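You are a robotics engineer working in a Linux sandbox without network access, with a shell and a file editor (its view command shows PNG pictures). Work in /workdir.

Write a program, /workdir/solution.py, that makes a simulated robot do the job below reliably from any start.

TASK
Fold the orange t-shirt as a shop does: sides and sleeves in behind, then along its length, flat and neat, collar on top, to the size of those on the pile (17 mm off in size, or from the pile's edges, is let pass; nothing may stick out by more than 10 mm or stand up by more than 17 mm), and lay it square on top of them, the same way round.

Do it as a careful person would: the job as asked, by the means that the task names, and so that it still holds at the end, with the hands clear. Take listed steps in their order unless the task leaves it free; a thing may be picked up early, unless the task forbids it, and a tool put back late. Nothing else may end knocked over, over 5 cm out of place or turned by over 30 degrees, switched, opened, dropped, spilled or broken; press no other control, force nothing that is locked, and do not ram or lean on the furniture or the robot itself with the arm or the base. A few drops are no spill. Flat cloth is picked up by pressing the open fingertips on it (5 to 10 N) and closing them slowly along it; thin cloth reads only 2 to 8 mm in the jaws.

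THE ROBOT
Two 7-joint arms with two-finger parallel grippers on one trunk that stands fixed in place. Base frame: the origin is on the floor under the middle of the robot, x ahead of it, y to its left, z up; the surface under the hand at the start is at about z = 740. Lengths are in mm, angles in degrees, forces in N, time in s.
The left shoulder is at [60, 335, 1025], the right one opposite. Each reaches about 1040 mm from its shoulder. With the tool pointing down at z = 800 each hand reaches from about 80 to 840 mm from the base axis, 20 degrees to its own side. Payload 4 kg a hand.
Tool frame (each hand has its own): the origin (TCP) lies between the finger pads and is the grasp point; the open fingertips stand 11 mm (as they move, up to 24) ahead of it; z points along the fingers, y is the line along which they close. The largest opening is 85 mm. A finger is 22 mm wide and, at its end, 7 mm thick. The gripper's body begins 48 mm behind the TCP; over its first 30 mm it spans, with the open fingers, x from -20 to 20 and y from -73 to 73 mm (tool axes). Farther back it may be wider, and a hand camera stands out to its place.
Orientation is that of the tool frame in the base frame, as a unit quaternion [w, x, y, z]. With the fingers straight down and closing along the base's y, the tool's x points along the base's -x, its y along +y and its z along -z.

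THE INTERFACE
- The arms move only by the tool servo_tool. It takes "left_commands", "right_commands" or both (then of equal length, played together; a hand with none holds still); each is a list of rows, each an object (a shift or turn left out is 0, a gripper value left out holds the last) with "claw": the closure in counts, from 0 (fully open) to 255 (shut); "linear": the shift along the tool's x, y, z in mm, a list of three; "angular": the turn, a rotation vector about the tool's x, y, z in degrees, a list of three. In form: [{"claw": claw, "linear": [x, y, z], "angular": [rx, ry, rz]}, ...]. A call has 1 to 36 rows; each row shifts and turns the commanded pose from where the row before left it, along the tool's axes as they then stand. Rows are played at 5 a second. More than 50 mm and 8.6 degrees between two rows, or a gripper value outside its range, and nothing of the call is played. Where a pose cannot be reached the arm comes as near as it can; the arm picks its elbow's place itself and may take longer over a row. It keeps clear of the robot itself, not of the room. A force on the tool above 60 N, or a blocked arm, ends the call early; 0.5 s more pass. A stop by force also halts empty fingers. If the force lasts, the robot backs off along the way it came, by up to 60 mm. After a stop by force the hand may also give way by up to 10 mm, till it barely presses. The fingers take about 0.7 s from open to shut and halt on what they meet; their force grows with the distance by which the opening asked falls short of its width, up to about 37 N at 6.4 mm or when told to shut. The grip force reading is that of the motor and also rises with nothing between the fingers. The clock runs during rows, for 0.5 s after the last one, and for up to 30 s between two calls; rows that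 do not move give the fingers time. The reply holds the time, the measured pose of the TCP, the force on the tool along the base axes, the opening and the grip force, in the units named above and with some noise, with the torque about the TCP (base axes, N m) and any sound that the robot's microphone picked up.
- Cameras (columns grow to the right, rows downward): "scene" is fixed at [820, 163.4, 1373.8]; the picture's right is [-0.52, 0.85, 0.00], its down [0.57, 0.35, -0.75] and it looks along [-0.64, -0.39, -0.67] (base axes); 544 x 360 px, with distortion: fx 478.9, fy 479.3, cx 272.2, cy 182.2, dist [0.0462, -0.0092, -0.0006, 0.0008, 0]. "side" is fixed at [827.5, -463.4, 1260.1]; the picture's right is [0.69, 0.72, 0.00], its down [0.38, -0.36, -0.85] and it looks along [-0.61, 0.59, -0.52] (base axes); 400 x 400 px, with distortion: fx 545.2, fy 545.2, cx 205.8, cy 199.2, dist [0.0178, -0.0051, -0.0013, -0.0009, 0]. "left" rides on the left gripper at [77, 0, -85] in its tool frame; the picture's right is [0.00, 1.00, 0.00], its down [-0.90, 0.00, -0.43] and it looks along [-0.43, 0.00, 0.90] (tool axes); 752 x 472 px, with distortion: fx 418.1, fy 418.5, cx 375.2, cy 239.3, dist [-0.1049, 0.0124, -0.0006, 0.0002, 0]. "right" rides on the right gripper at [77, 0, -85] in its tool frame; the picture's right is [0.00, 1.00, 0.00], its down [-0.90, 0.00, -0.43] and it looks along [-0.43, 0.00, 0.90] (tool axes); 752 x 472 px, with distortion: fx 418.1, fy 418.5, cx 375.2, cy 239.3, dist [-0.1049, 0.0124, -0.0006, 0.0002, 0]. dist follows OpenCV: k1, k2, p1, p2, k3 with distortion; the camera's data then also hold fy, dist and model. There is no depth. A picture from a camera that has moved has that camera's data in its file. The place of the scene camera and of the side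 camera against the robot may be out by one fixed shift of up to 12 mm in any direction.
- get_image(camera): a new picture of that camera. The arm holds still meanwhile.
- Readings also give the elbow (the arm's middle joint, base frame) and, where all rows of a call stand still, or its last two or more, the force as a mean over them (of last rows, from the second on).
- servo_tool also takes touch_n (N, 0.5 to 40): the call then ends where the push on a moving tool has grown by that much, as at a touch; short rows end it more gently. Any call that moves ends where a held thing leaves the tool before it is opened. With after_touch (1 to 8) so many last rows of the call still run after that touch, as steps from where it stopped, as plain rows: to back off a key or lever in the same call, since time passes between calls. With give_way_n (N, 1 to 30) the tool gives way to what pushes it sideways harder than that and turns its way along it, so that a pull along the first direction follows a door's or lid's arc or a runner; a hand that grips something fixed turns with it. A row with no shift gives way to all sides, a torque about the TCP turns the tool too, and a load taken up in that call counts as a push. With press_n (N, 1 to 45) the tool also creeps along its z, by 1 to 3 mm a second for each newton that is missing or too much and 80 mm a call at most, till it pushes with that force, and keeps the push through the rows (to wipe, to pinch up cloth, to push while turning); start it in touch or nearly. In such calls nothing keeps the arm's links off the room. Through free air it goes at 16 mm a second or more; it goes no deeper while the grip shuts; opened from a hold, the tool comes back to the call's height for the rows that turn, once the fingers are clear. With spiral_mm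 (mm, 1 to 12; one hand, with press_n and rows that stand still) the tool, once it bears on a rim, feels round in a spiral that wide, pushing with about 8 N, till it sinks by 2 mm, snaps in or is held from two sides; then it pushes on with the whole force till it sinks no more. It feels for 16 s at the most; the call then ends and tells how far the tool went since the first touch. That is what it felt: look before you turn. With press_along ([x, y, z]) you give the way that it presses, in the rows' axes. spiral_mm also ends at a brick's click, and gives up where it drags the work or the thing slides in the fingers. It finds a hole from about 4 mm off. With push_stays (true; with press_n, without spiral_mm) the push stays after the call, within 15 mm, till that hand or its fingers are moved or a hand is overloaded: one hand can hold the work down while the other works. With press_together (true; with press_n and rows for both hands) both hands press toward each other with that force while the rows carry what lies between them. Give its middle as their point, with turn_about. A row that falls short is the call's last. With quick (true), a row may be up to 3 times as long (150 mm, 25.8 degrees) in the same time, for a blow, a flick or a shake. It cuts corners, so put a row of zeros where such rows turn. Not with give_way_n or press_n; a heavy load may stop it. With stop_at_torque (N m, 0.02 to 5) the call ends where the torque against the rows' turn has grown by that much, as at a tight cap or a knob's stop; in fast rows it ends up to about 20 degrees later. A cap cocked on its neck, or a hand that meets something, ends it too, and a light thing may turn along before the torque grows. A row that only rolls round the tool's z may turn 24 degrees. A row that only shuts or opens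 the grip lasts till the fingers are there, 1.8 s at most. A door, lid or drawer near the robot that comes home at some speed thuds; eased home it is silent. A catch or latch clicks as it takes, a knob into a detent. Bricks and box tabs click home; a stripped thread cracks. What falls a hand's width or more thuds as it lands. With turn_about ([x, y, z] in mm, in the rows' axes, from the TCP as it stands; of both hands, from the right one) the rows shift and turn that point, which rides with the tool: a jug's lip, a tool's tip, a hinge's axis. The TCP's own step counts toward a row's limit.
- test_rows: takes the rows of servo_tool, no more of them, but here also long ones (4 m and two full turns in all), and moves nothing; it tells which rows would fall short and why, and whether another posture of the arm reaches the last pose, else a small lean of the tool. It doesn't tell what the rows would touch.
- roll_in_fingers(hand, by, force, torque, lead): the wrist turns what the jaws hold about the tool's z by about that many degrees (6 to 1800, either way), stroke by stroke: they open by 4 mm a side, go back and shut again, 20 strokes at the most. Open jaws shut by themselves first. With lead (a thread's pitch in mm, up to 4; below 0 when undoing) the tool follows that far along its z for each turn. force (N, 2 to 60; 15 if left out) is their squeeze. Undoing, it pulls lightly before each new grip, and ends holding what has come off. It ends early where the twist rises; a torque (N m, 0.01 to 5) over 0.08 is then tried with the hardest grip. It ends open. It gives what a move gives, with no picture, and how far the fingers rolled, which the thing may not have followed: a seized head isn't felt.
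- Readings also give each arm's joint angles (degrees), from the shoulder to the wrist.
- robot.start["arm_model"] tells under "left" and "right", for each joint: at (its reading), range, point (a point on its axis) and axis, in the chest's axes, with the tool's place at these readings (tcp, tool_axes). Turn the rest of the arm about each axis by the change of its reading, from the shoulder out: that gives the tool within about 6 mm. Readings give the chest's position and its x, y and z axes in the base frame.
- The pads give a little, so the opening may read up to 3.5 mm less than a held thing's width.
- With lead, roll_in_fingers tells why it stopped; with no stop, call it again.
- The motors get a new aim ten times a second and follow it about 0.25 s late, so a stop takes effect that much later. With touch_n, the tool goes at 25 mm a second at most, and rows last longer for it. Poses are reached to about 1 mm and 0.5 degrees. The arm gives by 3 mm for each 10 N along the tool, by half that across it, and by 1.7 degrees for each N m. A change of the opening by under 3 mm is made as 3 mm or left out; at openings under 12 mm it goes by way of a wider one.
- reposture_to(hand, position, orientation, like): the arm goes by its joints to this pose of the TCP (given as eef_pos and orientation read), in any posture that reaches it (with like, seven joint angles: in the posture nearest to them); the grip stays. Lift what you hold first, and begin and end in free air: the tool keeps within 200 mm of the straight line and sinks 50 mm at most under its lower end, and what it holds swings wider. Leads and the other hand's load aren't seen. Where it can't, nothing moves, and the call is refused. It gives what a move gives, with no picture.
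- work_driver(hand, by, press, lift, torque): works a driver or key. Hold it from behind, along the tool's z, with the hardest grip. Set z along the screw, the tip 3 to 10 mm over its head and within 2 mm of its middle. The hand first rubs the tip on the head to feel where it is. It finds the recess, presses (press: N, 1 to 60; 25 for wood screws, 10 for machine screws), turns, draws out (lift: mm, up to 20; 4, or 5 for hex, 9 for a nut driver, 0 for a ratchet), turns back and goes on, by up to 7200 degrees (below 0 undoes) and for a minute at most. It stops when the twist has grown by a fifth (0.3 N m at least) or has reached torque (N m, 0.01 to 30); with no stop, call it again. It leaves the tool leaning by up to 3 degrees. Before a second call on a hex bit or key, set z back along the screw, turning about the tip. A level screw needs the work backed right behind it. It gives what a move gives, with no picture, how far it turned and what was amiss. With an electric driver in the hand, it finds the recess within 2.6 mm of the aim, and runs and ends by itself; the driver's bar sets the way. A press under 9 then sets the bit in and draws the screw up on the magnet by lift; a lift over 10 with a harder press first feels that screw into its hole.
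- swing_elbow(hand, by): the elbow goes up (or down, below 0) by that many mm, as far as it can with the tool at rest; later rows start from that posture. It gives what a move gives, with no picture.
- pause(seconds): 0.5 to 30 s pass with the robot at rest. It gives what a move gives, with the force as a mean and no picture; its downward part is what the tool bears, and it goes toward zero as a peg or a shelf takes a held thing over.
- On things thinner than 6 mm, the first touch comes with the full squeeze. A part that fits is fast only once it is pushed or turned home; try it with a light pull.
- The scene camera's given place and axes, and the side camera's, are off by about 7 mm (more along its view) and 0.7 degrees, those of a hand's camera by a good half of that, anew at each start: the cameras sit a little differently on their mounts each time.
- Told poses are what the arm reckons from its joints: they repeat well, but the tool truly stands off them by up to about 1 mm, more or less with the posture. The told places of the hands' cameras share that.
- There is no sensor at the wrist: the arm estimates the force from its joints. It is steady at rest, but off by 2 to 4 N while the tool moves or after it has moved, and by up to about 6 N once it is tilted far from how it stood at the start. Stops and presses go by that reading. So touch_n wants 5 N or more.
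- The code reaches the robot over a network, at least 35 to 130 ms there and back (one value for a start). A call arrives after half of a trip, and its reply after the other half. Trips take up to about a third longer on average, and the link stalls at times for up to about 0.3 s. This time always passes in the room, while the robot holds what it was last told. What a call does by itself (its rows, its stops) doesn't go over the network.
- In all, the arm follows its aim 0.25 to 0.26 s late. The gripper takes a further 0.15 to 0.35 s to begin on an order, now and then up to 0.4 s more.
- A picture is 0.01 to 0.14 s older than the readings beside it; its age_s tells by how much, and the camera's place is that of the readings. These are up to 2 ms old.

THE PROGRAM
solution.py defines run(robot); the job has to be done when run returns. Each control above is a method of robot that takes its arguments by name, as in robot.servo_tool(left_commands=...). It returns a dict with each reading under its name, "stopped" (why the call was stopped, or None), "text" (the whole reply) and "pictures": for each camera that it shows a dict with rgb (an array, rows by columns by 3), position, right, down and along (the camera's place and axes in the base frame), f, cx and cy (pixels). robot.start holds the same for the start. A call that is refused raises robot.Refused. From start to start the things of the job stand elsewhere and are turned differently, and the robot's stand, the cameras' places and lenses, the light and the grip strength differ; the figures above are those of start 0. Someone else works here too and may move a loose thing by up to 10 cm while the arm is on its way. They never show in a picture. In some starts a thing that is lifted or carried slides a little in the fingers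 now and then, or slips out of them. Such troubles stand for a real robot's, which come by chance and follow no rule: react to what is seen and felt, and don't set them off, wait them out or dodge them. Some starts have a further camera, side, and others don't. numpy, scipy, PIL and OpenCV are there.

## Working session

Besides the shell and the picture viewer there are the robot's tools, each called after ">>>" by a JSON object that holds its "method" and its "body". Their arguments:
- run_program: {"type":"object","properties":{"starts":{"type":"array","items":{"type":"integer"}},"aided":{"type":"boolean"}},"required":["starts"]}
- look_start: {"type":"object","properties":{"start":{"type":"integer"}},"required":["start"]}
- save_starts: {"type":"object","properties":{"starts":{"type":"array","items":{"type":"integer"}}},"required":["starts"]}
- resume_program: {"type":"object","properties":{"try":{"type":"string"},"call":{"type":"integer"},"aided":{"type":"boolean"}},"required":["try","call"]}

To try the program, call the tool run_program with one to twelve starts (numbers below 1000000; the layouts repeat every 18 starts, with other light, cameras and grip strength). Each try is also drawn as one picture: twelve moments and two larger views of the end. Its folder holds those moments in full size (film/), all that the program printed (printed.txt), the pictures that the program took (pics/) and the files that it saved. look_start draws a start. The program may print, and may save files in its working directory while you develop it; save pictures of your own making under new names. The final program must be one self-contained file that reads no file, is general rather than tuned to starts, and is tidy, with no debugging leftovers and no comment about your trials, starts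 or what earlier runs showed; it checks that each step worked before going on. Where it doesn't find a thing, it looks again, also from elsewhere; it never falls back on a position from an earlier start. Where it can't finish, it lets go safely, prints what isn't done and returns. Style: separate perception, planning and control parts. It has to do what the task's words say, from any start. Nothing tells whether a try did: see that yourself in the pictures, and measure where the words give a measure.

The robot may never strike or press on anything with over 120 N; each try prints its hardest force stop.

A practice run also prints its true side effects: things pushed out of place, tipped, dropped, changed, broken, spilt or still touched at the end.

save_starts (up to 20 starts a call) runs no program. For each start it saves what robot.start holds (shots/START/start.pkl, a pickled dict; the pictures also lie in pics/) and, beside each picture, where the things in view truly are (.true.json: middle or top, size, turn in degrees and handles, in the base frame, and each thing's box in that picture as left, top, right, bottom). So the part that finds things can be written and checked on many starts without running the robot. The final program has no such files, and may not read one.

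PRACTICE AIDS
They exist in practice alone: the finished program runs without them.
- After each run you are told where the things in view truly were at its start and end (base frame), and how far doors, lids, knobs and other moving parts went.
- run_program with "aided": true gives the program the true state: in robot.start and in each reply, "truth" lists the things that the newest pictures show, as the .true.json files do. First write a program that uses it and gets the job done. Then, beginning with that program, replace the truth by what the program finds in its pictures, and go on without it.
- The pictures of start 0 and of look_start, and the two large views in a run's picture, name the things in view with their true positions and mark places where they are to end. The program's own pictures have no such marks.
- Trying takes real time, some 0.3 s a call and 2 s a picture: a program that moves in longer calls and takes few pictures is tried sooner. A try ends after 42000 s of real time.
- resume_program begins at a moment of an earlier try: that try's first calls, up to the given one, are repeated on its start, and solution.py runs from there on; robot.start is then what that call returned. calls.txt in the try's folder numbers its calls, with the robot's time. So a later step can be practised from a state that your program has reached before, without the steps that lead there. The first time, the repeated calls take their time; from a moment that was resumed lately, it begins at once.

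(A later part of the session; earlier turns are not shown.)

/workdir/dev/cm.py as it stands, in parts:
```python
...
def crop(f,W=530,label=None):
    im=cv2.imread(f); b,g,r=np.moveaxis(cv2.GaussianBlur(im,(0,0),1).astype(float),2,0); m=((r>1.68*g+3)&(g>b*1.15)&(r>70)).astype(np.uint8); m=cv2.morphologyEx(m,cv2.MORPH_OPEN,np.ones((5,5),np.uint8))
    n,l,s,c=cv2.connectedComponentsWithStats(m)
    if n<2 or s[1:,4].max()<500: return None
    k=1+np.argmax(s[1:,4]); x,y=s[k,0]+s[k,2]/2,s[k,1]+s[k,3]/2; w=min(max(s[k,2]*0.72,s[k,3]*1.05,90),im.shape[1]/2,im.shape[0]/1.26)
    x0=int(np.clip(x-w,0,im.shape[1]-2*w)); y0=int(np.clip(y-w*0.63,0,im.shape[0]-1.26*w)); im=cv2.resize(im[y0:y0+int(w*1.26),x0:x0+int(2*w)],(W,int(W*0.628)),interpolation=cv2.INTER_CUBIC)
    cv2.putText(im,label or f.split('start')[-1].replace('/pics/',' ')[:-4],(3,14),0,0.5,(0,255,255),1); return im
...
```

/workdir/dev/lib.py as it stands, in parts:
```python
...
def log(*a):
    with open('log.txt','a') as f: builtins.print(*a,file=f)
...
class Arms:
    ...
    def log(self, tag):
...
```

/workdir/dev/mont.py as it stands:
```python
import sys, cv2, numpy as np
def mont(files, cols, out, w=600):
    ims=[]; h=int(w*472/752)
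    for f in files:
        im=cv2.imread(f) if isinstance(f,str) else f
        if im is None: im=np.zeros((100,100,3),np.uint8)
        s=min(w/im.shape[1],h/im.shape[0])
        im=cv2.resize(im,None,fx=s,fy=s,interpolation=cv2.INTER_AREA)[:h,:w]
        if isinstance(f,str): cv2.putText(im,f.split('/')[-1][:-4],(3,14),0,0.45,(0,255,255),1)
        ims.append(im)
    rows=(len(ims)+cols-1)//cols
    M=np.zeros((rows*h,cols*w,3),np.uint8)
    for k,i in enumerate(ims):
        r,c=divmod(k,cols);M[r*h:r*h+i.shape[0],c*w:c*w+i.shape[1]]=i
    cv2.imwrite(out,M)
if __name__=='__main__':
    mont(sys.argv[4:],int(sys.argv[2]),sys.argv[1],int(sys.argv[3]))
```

>>> {"method": "run_program", "body": {"starts": [11,3,7,0,13,16], "aided": true}}

```text
start 11: the program ran to its end; ended at 158 s after 84 calls; force stops 0; side effects: none; picture: runs/007_start11/film.png
truly, at the start (base frame, mm): orange t-shirt middle [528.0, 53.0, 742.0], its own corners (two of the hem, then the upper outer ends) [[297.0, -114.0, 742.0], [296.0, 219.0, 742.0], [641.0, 306.0, 743.0], [644.0, -199.0, 743.0]], the middle of its top edge [731.0, 54.0, 742.0], 100% lying open; folded blue t-shirt middle [503.0, -468.0, 771.0], turned -96.0 degrees; folded teal t-shirt middle [513.0, -470.0, 750.0], turned -99.0 degrees
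truly, at the end (base frame, mm): orange t-shirt middle [497.0, -473.0, 796.0], its own corners (two of the hem, then the upper outer ends) [[583.0, -435.0, 791.0], [581.0, -499.0, 792.0], [504.0, -532.0, 796.0], [523.0, -508.0, 802.0]], the middle of its top edge [604.0, -487.0, 783.0], 25% lying open; folded blue t-shirt middle [503.0, -468.0, 771.0], turned -96.0 degrees; folded teal t-shirt middle [513.0, -470.0, 750.0], turned -99.0 degrees
PILE [ 504.5 -466.3] -5.3  217 x 177
(36, 3.5, 230) (36, 7) (32, 9, 30, 25, 0)
PINCH {'left': '2.9 z742.0', 'right': '3.6 z742.8'}
FOLDS [293.2   4.2] -0.5 {-1: array([101.1,  87.8])} 0.9
PINCH {'right': '3.6 z742.7', 'left': '3.9 z741.9'}
FOLDS [289.2   1.6] 0.7 {-1: array([97.4, 89.6]), 1: array([81.3, 90.1])} 0.9
PINCH {'left': '6.5 z744.2', 'right': '5.2 z744.7'}
PACK [374.9  -0.6] -178.7  229 x 189 True
PINCH {'left': '3.9 z744.9'}
PACK [469.6  32. ] 2.1  232 x 191 True
BETA 0 [-93.  95.]
PINCH {'left': '3.1 z746.5', 'right': '3.6 z749.0'}
WIDTHS 2.3 3.6
PACK [ 507.7 -467.3] -4.6  222 x 190 True

start 3: the program ran to its end; ended at 158 s after 84 calls; force stops 0; side effects: none; picture: runs/007_start3/film.png
truly, at the start (base frame, mm): orange t-shirt middle [530.0, 60.0, 742.0], its own corners (two of the hem, then the upper outer ends) [[379.0, -182.0, 742.0], [252.0, 126.0, 742.0], [540.0, 337.0, 743.0], [732.0, -130.0, 743.0]], the middle of its top edge [717.0, 137.0, 742.0], 100% lying open; folded blue t-shirt middle [403.0, -472.0, 771.0], turned -95.0 degrees; folded teal t-shirt middle [413.0, -474.0, 750.0], turned -98.0 degrees
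truly, at the end (base frame, mm): orange t-shirt middle [398.0, -436.0, 797.0], its own corners (two of the hem, then the upper outer ends) [[506.0, -405.0, 788.0], [477.0, -344.0, 748.0], [450.0, -462.0, 784.0], [403.0, -401.0, 791.0]], the middle of its top edge [477.0, -466.0, 783.0], 23% lying open; folded blue t-shirt middle [403.0, -472.0, 771.0], turned -95.0 degrees; folded teal t-shirt middle [413.0, -474.0, 750.0], turned -98.0 degrees
PILE [ 404.3 -470. ] -3.7  223 x 182
(36, 3.5, 230) (32, 7) (32, 9, 20, 0, 0)
OFF 12 over 104
PINCH {'left': '3.6 z741.6', 'right': '4.5 z742.2'}
FOLDS [282.8  -7.1] 1.5 {-1: array([82.8, 92.4])} 1.4
PINCH {'right': '2.5 z742.1', 'left': '3.9 z741.8'}
FOLDS [281.4  -8.3] 2.1 {-1: array([82.2, 90.7]), 1: array([96.2, 92.5])} 1.2
PINCH {'left': '3.9 z744.2', 'right': '4.5 z744.6'}
PACK [396.5   1.6] -178.0  214 x 184 True
PINCH {'left': '4.5 z748.2'}
PACK [486.8  35.2] 0.1  227 x 182 True
BETA 0 [-89.  88.]
PINCH {'left': '4.8 z747.5', 'right': '4.8 z747.6'}
OFF 73 lay 5
WIDTHS 4.5 4.8
OFF 78 release 5
PACK [ 415.9 -453.2] 10.9  195 x 243 False

start 7: the program ran to its end; ended at 157 s after 83 calls; force stops 0; side effects: none; picture: runs/007_start7/film.png
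truly, at the start (base frame, mm): orange t-shirt middle [506.0, 168.0, 742.0], its own corners (two of the hem, then the upper outer ends) [[246.0, 50.0, 742.0], [311.0, 377.0, 742.0], [668.0, 393.0, 743.0], [569.0, -102.0, 743.0]], the middle of its top edge [705.0, 128.0, 742.0], 100% lying open; folded blue t-shirt middle [357.0, -230.0, 771.0], turned -95.0 degrees; folded teal t-shirt middle [367.0, -232.0, 750.0], turned -97.0 degrees; glazed planter middle [835.0, 590.0, 825.0], turned -90.0 degrees
truly, at the end (base frame, mm): orange t-shirt middle [350.0, -232.0, 797.0], its own corners (two of the hem, then the upper outer ends) [[446.0, -191.0, 790.0], [438.0, -262.0, 795.0], [383.0, -191.0, 790.0], [364.0, -279.0, 807.0]], the middle of its top edge [457.0, -240.0, 783.0], 25% lying open; folded blue t-shirt middle [357.0, -231.0, 771.0], turned -95.0 degrees; folded teal t-shirt middle [367.0, -232.0, 750.0], turned -97.0 degrees
PILE [ 356.1 -230.5] -4.0  220 x 179
(36, 3.5, 230) (36, 7) (38, 8, 35, 40, 0)
PINCH {'left': '2.1 z742.0', 'right': '2.9 z741.7'}
FOLDS [289.6  56. ] -0.6 {-1: array([97.3, 85.3])} 0.8
PINCH {'right': '3.6 z741.6', 'left': '2.9 z742.0'}
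FOLDS [285.8  52.8] 0.5 {-1: array([93.8, 86.8]), 1: array([85.3, 90.2])} 0.9
PINCH {'left': '7.2 z744.3', 'right': '3.6 z745.3'}
PACK [366.5  53. ] -175.9  222 x 191 True
PINCH {'left': '8.0 z744.1'}
PACK [466.4 101.1] 8.5  223 x 189 True
BETA 0 [-92.  93.]
PINCH {'left': '8.0 z746.8', 'right': '7.2 z748.3'}
WIDTHS 6.8 6.5
PACK [ 358.4 -229.7] -3.9  222 x 196 True

start 0: the program ran to its end; ended at 166 s after 84 calls; force stops 0; side effects: none; picture: runs/007_start0/film.png
truly, at the start (base frame, mm): orange t-shirt middle [488.0, -122.0, 742.0], its own corners (two of the hem, then the upper outer ends) [[292.0, -329.0, 742.0], [229.0, -2.0, 742.0], [553.0, 148.0, 743.0], [648.0, -348.0, 743.0]], the middle of its top edge [687.0, -83.0, 742.0], 100% lying open; folded blue t-shirt middle [442.0, -524.0, 771.0], turned -120.0 degrees; folded teal t-shirt middle [450.0, -521.0, 750.0], turned -123.0 degrees
truly, at the end (base frame, mm): orange t-shirt middle [446.0, -525.0, 798.0], its own corners (two of the hem, then the upper outer ends) [[531.0, -539.0, 790.0], [503.0, -609.0, 791.0], [482.0, -493.0, 804.0], [458.0, -571.0, 796.0]], the middle of its top edge [533.0, -566.0, 788.0], 24% lying open; folded blue t-shirt middle [441.0, -524.0, 771.0], turned -120.0 degrees; folded teal t-shirt middle [450.0, -521.0, 750.0], turned -123.0 degrees
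PILE [ 442.7 -523.9] -29.5  220 x 179
(40, 3, 230) (36, 7) (32, 9, 35, 25, 15)
PINCH {'right': '1.9 z742.1', 'left': '2.9 z742.0'}
FOLDS [289.3  -4.5] 1.0 {1: array([93.5, 82.8])} 1.3
PINCH {'left': '1.9 z742.1', 'right': '4.0 z741.7'}
FOLDS [287.2 -14.6] 1.8 {1: array([98.2, 84.5]), -1: array([89.1, 96. ])} 1.1
PINCH {'left': '6.0 z744.6', 'right': '5.5 z744.6'}
PACK [380.9  -8.8] 178.0  212 x 195 True
PINCH {'left': '4.0 z745.3'}
PACK [464.5  12. ] 0.5  213 x 193 True
BETA 18 [-96.  93.]
PINCH {'left': '6.5 z749.8', 'right': '7.6 z746.1'}
WIDTHS 4.3 6.5
PACK [ 450.6 -533.2] -29.3  207 x 193 False

start 13: the program ran to its end; ended at 155 s after 84 calls; force stops 0; side effects: none; picture: runs/007_start13/film.png
truly, at the start (base frame, mm): orange t-shirt middle [527.0, 83.0, 742.0], its own corners (two of the hem, then the upper outer ends) [[272.0, -44.0, 742.0], [325.0, 284.0, 742.0], [680.0, 314.0, 743.0], [600.0, -184.0, 743.0]], the middle of its top edge [727.0, 51.0, 742.0], 100% lying open; folded blue t-shirt middle [537.0, -482.0, 771.0], turned -61.0 degrees; folded teal t-shirt middle [543.0, -477.0, 750.0], turned -64.0 degrees
truly, at the end (base frame, mm): orange t-shirt middle [538.0, -484.0, 797.0], its own corners (two of the hem, then the upper outer ends) [[596.0, -402.0, 797.0], [633.0, -466.0, 792.0], [577.0, -466.0, 787.0], [570.0, -516.0, 801.0]], the middle of its top edge [629.0, -437.0, 789.0], 25% lying open; folded blue t-shirt middle [537.0, -482.0, 771.0], turned -61.0 degrees; folded teal t-shirt middle [543.0, -477.0, 750.0], turned -64.0 degrees
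PILE [ 537.3 -479.2] 29.5  218 x 179
(40, 3, 230) (36, 7) (38, 8, 30, 15, 15)
PINCH {'left': '3.6 z742.0', 'right': '3.2 z741.3'}
FOLDS [292.2   9.9] -2.5 {-1: array([96.5, 80.3])} 0.8
PINCH {'right': '2.4 z741.5', 'left': '2.8 z742.0'}
FOLDS [289.    8.9] -1.6 {-1: array([98. , 81.1]), 1: array([83.8, 95. ])} 0.8
PINCH {'left': '7.2 z744.5', 'right': '7.2 z743.5'}
PACK [375.    8.3] -178.6  224 x 196 True
PINCH {'left': '6.8 z744.8'}
PACK [470.   37.2] -0.7  217 x 197 True
BETA 0 [-93.  96.]
PINCH {'left': '6.8 z746.6', 'right': '6.8 z748.7'}
WIDTHS 4.0 6.4
PACK [ 542.3 -475.4] 26.9  210 x 199 False

start 16: the program ran to its end; ended at 166 s after 85 calls; force stops 0; side effects: none; picture: runs/007_start16/film.png
truly, at the start (base frame, mm): orange t-shirt middle [545.0, 121.0, 742.0], its own corners (two of the hem, then the upper outer ends) [[324.0, -58.0, 742.0], [304.0, 274.0, 742.0], [642.0, 379.0, 743.0], [675.0, -123.0, 743.0]], the middle of its top edge [747.0, 134.0, 742.0], 100% lying open; folded blue t-shirt middle [545.0, -359.0, 771.0], turned -112.0 degrees
truly, at the end (base frame, mm): orange t-shirt middle [538.0, -322.0, 799.0], its own corners (two of the hem, then the upper outer ends) [[640.0, -336.0, 789.0], [593.0, -238.0, 742.0], [575.0, -317.0, 782.0], [557.0, -329.0, 787.0]], the middle of its top edge [614.0, -371.0, 783.0], 23% lying open; folded blue t-shirt middle [545.0, -359.0, 771.0], turned -112.0 degrees; folded teal t-shirt middle [555.0, -355.0, 750.0], turned -114.0 degrees
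PILE [ 546.9 -357.9] -20.6  220 x 179
(36, 3, 230) (40, 6) (26, 10, 35, 45, 8)
PINCH {'left': '2.0 z742.2', 'right': '2.8 z742.1'}
FOLDS [302.8   5.4] -0.9 {-1: array([100.5,  84. ])} 0.6
PINCH {'right': '2.8 z742.2', 'left': '2.4 z742.2'}
FOLDS [300.2   5.1] -0.4 {-1: array([99.7, 85.3]), 1: array([81.8, 90.8])} 0.8
PINCH {'left': '7.6 z744.5', 'right': '2.8 z745.2'}
PACK [386.6  -0.4] -177.6  223 x 190 True
PINCH {'left': '7.6 z744.6'}
PACK [466.3  30.5] 2.2  222 x 195 True
BETA 2 [-91.  96.]
PINCH {'left': '2.4 z745.5', 'right': '3.2 z749.8'}
WIDTHS 2.0 3.2
PACK [ 544.9 -324.9] -44.1  226 x 224 False
```

```bash
cd /workdir; cat > dev/rows.py <<'E'
"""rows.py RUN width 'start,...' 'tag:k:cam,...' : for each start, the first picture of cam after the k-th call with that tag (k may be negative)"""
import sys,glob,re; sys.path.insert(0,'/workdir/dev')
from cm import crop; from mont import mont
import numpy as np, cv2
def pick(run,tag,k,cams):
    L=[l.split() for l in open(f'{run}/log.txt') if l.startswith('[')]
    at=[i for i,l in enumerate(L) if l[1]==tag]
    try: i=at[k]
    except IndexError: return None
    best=None
    for cam in cams.split('|'):
        seen=sum(1 for l in L[:i] if l[1]=='pic' and l[2]==cam)
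        fs=[f for f in sorted(glob.glob(f'{run}/pics/*_{cam}.png')) if not f.split('/')[-1].startswith('000')]
        if seen<len(fs):
            im=crop(fs[seen],W)
            if im is None: continue
            b,g,r=np.moveaxis(im.astype(float),2,0); a=(r>1.6*g).sum()
            if best is None or a>best[0]: best=(a,im)
    return best and best[1]
W=int(sys.argv[2]); spec=[s.split(':') for s in sys.argv[4].split(',')]; ims=[]
for s in sys.argv[3].split(','):
    for t,k,c in spec:
        im=pick(f'/workdir/runs/{sys.argv[1]}_start{s}',t,int(k),c); ims.append(im if im is not None else np.zeros((50,80,3),np.uint8))
mont(ims,int(sys.argv[5]) if len(sys.argv)>5 else len(spec),'/workdir/view/a.png',W)
E
python3 dev/rows.py 007 320 11,3,7,0,13,16 'release:2:right,release:3:right,lift:0:scene|side,carry:0:scene|side,release:-1:right'; for s in 11 3 7 0 13 16; do echo -n "$s: "; grep -o "TRUTH top [0-9]*" runs/007_start$s/log.txt | uniq | cut -d' ' -f3| tr '\n' ' '; echo; done
```

```text
11: 749 759 762 764 779 777 775 911 910 821 822 
3: 748 760 762 761 780 779 781 919 833 834 
7: 748 761 762 764 778 780 782 917 823 829 
0: 749 760 761 778 776 774 910 907 821 827 
13: 748 761 762 764 778 776 782 916 912 827 833 
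16: 751 761 764 777 779 777 905 901 856 
```

View /workdir/view/a.png

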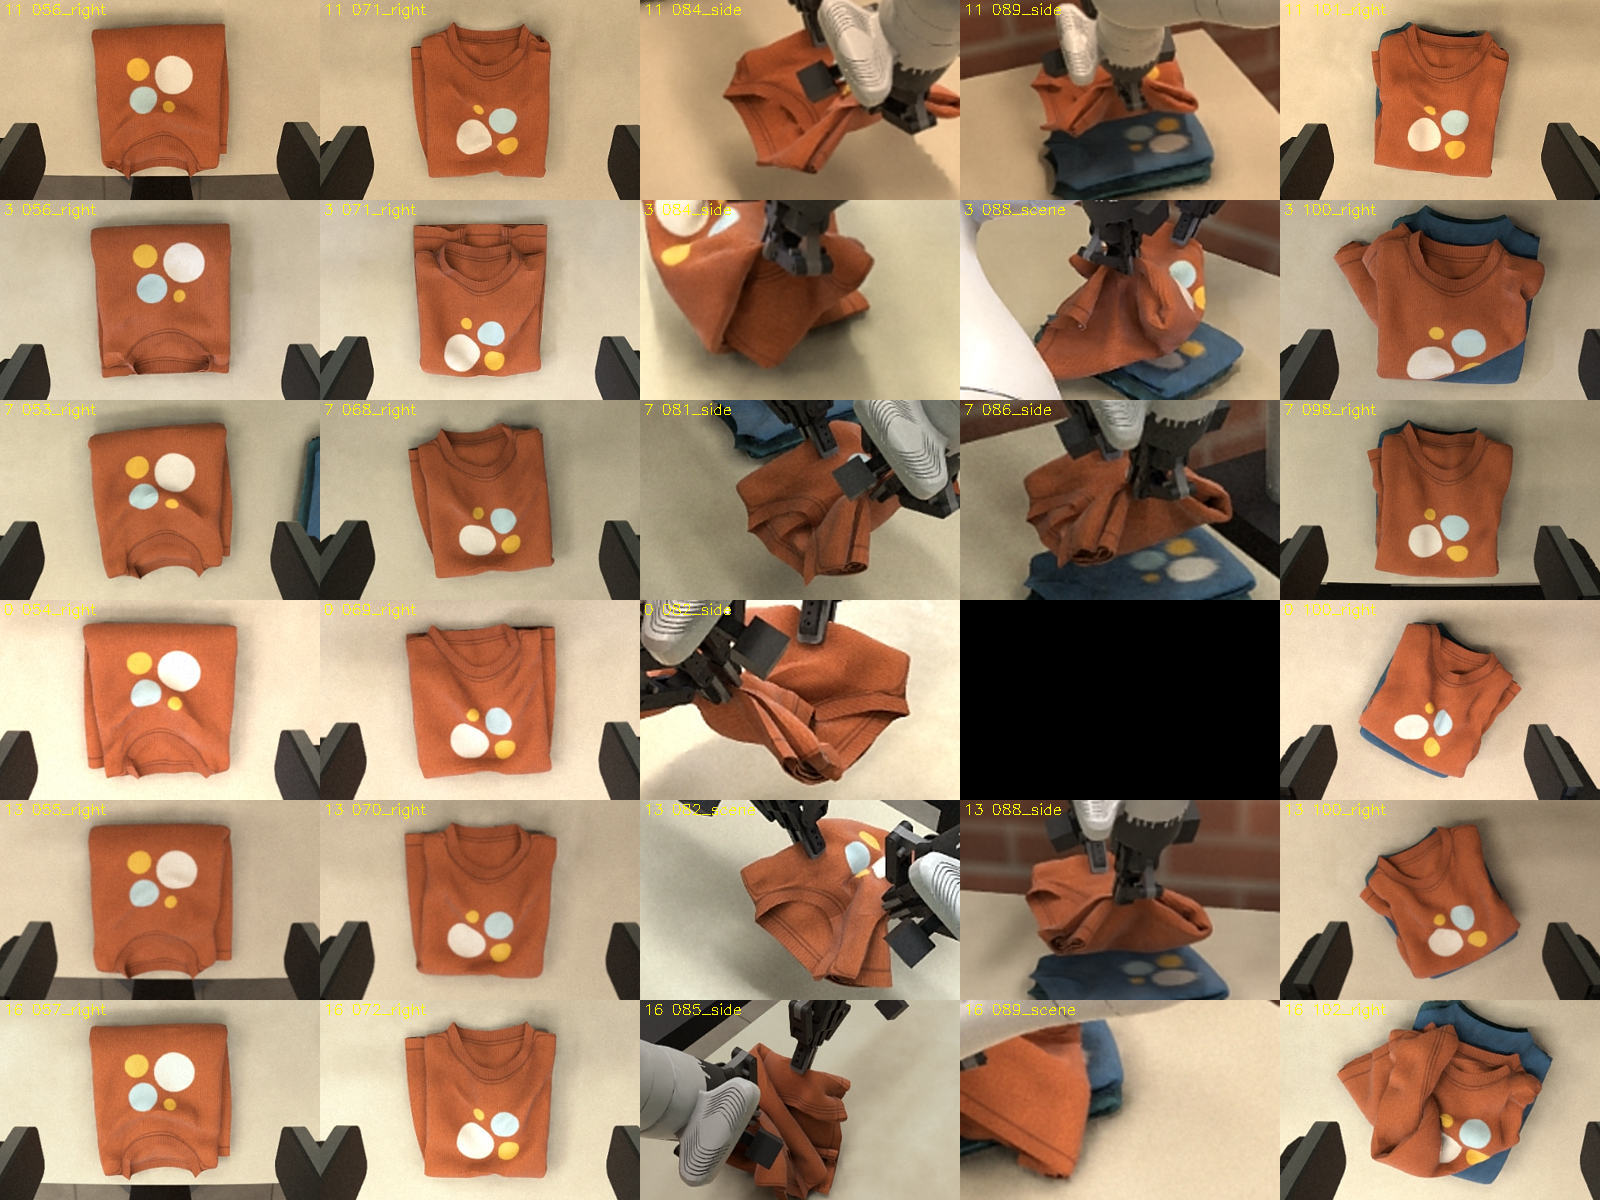

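```bash
cd /workdir; python3 dev/rows.py 007 400 11,7,0,13 'lay:0:left,lay:0:right,release:-1:scene|side,release:-1:right'; for s in 11 7 0 13; do grep TRUTH runs/007_start$s/log.txt | tail -1 | cut -c12-; done
```

```text
 top 822.0 mid [497.0, -473.0, 796.0] neck [604.0, -487.0, 783.0] own [[583, -435, 791], [581, -499, 792], [504, -532, 796], [523, -508, 802]] corners [[394, -547, 798], [589, -561, 792], [605, -399, 793], [418, -373, 787]]
 top 829.0 mid [350.0, -232.0, 797.0] neck [457.0, -240.0, 783.0] own [[446, -191, 790], [438, -262, 795], [383, -191, 790], [364, -279, 807]] corners [[259, -312, 806], [442, -330, 793], [437, -135, 791], [271, -139, 796]]
 top 827.0 mid [446.0, -525.0, 798.0] neck [533.0, -566.0, 788.0] own [[531, -539, 790], [503, -609, 791], [482, -493, 804], [458, -571, 796]] corners [[325, -568, 786], [470, -656, 791], [568, -488, 795], [421, -408, 794]]
 top 833.0 mid [538.0, -484.0, 797.0] neck [629.0, -437.0, 789.0] own [[596, -402, 797], [633, -466, 792], [577, -466, 787], [570, -516, 801]] corners [[422, -438, 793], [511, -601, 791], [663, -525, 807], [560, -357, 792]]
```

View /workdir/view/a.png

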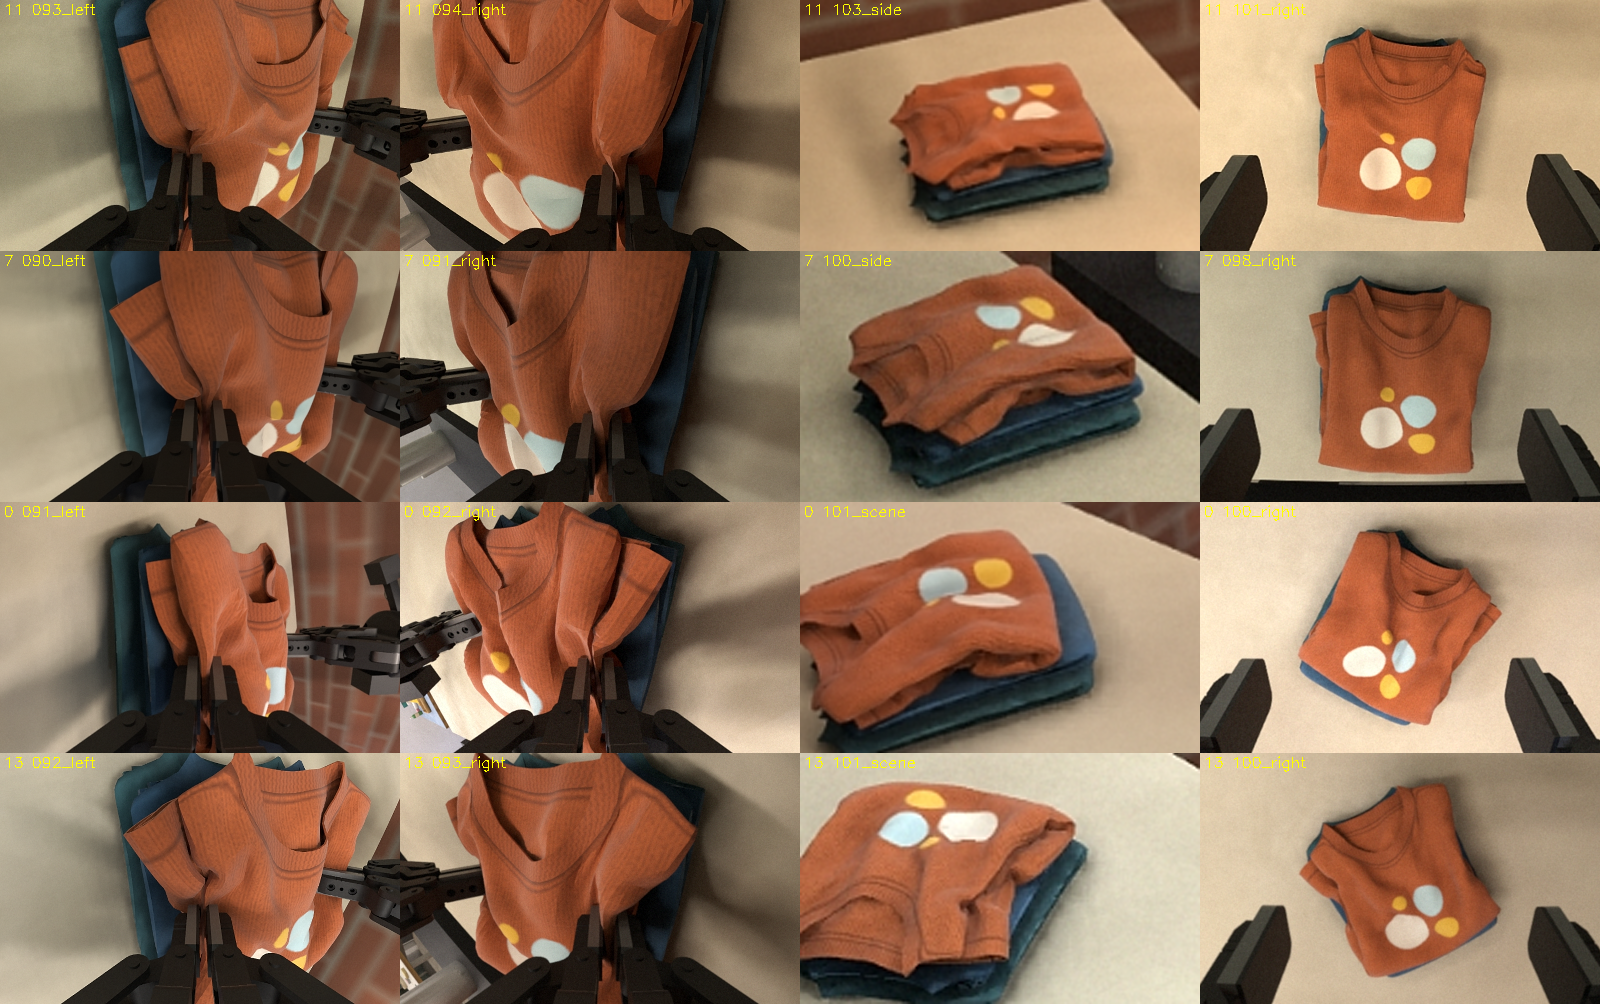

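```bash
cd /workdir; cat dev/lib.py; cat dev/mk.sh
```

```text
import time, builtins
def log(*a):
    with open('log.txt','a') as f: builtins.print(*a,file=f)
from dataclasses import dataclass, field, replace
import cv2
import numpy as np
from scipy.spatial.transform import Rotation
np.set_printoptions(precision=1, suppress=True, linewidth=160)

HANDS = ('left', 'right')
UP = np.array([0.0, 0.0, 1.0])
TOOL_DOWN = np.diag([-1.0, 1.0, -1.0])
TIP = 24.0
WRIST = 309.5
TABLE = 740.0
SHOULDER = {'left': np.array([60, 335, 1025.0]), 'right': np.array([60, -335, 1025.0])}
SIDE = {'left': 1, 'right': -1}

def turn(vector):
    return Rotation.from_rotvec(np.asarray(vector, float), degrees=True).as_matrix()

def heading(yaw):
    return np.array([np.cos(np.radians(yaw)), np.sin(np.radians(yaw)), 0.0])

def bearing(vector):
    return float(np.degrees(np.arctan2(vector[1], vector[0])))

def wrap(angle):
    return (angle + 180.0) % 360.0 - 180.0

def claw_for(width):
    return float(np.clip(255 * (1 - width / 85.0), 0, 255))

@dataclass
class Pose:
    """Place of the shut fingertips, yaw (unwrapped), lean of the wrist (horizontal vector, degrees), opening."""
    tip: np.ndarray
    yaw: float
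    lean: np.ndarray = field(default_factory=lambda: np.zeros(3))
    width: float = None

    @property
    def axes(self):
        return turn(np.cross(UP, self.lean)) @ turn(UP * self.yaw) @ TOOL_DOWN

    @classmethod
    def of(cls, tip, axes, near_yaw, width=None):
        back = -axes[:, 2]
        level = back * [1, 1, 0]
        lean = level / max(np.linalg.norm(level), 1e-9) * np.degrees(np.arccos(np.clip(back[2], -1, 1)))
        yaw = bearing((turn(np.cross(UP, lean)).T @ axes @ TOOL_DOWN)[:, 0])
        return cls(tip, near_yaw + wrap(yaw - near_yaw), lean, width)

    def tipped(self, way, angle):
        return Pose.of(self.tip, turn(np.cross(UP, way) * angle) @ self.axes, self.yaw, self.width)

    @property
    def tcp(self):
        return self.tip - self.axes[:, 2] * TIP

    def stretch(self, hand):
        return float(np.linalg.norm(self.tcp - self.axes[:, 2] * WRIST - SHOULDER[hand]))

    def toward(self, other, part):
        return Pose(self.tip + (other.tip - self.tip) * part, self.yaw + (other.yaw - self.yaw) * part,
                    self.lean + (other.lean - self.lean) * part, other.width)

    def moved(self, shift, **changes):
        return replace(self, tip=self.tip + shift, **changes)

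class Arms:
    def __init__(self, robot, yaws=None):
        self.robot, self.reply, self.n, self.t0 = robot, robot.start, 0, time.time()
        self.truth = robot.start.get('truth')
        self.yaw = {h: 0.0 for h in HANDS}
        for h in HANDS:
            joints = self.reply[h + '_joint angles']
            p, R = self.measured(h)
            forearm = bearing(p - R[:, 2] * WRIST - np.array(self.reply[h + '_elbow']))
            self.yaw[h] = forearm + SIDE[h] * (180 - joints[6])
        self.sunk = {h: 0.0 for h in HANDS}

    def measured(self, hand):
        w, x, y, z = self.reply[hand + '_orientation']
        return np.array(self.reply[hand + '_eef_pos'], float), Rotation.from_quat([x, y, z, w]).as_matrix()

    def pose(self, hand):
        tcp, axes = self.measured(hand)
        return Pose.of(tcp + axes[:, 2] * TIP, axes, self.yaw[hand])

    def width(self, hand):
        return self.reply[hand + '_width']

    def log(self, tag):
        r = self.reply
        log('[%d] %s t=%.1f real=%.0f stop=%s' % (self.n, tag, r['t'], time.time() - self.t0, r['stopped']))
        for h in HANDS:
            p = self.pose(h)
            log('     ', h, p.tip, 'yaw %.0f' % p.yaw, 'lean', p.lean[:2], 'F', r[h + '_force'], 'w', r[h + '_width'], 'g', r[h + '_grasp_force'], np.round(r[h + '_joint angles']).astype(int).tolist())
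        for line in r['text'].split('\n'):
            if not line.startswith(('t:', 'left_', 'right_', 'chest', 'left joints', 'right joints')): log('      TEXT', line[:300])

    def rows(self, hand, path):
        place, axes = self.measured(hand)
        place = place + axes[:, 2] * self.sunk[hand]
        rows = []
        for pose in path:
            row = {'linear': (axes.T @ (pose.tcp - place)).tolist(),
                   'angular': Rotation.from_matrix(axes.T @ pose.axes).as_rotvec(degrees=True).tolist()}
            if pose.width is not None:
                row['claw'] = claw_for(pose.width)
            rows.append(row)
            place, axes = pose.tcp, pose.axes
        return rows

    def send(self, tag, rows, **options):
        self.reply = self.robot.servo_tool(**{h + '_commands': r for h, r in rows.items()}, **options)
        self.n += 1
        for h in rows:
            self.sunk[h] = 0.45 * options.get('press_n', 0)
        self.log(tag)

    def follow(self, paths, tag='', **options):
        count = max(len(p) for p in paths.values())
        coarse = {h: [self.pose(h)] + list(p) + [p[-1]] * (count - len(p)) for h, p in paths.items()}
        paths = {h: [] for h in coarse}
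        for k in range(count):
            for h, part in self.between({h: p[k] for h, p in coarse.items()}, {h: p[k + 1] for h, p in coarse.items()}).items():
                paths[h] += part
        count = max(len(p) for p in paths.values())
        for first in range(0, count, 36):
            part = {h: p[first:first + 36] for h, p in paths.items()}
            rows = {h: self.rows(h, p) for h, p in part.items()}
            for h, p in part.items():
                self.yaw[h] = p[-1].yaw
            self.send(tag, rows, **options)
            off = max(np.linalg.norm(self.pose(h).tip - p[-1].tip) for h, p in part.items())
            if off > 5: log('      OFF %.1f' % off); print('OFF', self.n, tag, round(off))
            if self.reply['stopped']: print('STOP', self.n, tag, self.reply['stopped'][:70])
            if self.reply['stopped'] or off > 12:
                return False
        return True

    def between(self, starts, goals, step=45.0, swing=8.0):
        count = 1
        for h, goal in goals.items():
            a = starts[h]
            angle = max(np.hypot(goal.yaw - a.yaw, np.linalg.norm(goal.lean - a.lean)), np.degrees(Rotation.from_matrix(a.axes.T @ goal.axes).magnitude()))
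            count = max(count, int(np.ceil(np.linalg.norm(goal.tip - a.tip) / step)), int(np.ceil(angle / swing)))
        return {h: [starts[h].toward(goal, k / count) for k in range(1, count + 1)] for h, goal in goals.items()}

    def go(self, *stages, tag='go', step=45.0, **options):
        at = {h: self.pose(h) for stage in stages for h in stage}
        paths = {h: [] for h in at}
        for stage in stages:
            goals = {**at, **stage}
            for h, part in self.between(at, goals, step).items():
                paths[h] += part
            at = goals
        return self.follow(paths, tag, **options)

    def reposture(self, hand, pose):
        wrist = pose.tcp - pose.axes[:, 2] * WRIST - SHOULDER[hand]
        side, way = SIDE[hand], bearing(wrist)
        x, y, z, w = Rotation.from_matrix(pose.axes).as_quat()
        like = [-side * way, 25, 0, 80, 0, 75, 180 - side * (pose.yaw - way)]
        self.reply = self.robot.reposture_to(hand=hand, position=pose.tcp.tolist(), orientation=[w, x, y, z], like=like)
        self.yaw[hand] = pose.yaw; self.sunk[hand] = 0; self.n += 1
        self.log('reposture')

    def pic(self, *cameras):
        out = []
        for c in cameras:
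            if c not in self.robot.start['pictures'] and c == 'side' and self.robot.start['t'] == 0: continue
            r = self.robot.get_image(camera=c); self.n += 1
            out.append(r['pictures'][c])
            log('[%d] pic %s' % (self.n, c))
            if 'truth' in r:
                for t in r['truth']:
                    if 'orange' in t['name'] and c == cameras[0]: log('      TRUTH top', t['top_z'], 'mid', t['centre'], 'neck', t['neck'], 'own', np.array(t['own_corners']).astype(int).tolist(), 'corners', np.array(t['corners']).astype(int).tolist())
                d = {t['name']: t for t in (self.truth or [])}; d.update({t['name']: t for t in r['truth']}); self.truth = list(d.values())
        return out

def V(*a): return np.array(a, float)
#!/bin/bash
cd /workdir; cat dev/lib.py "$@" > solution.py; python3 -m py_compile solution.py && date
```

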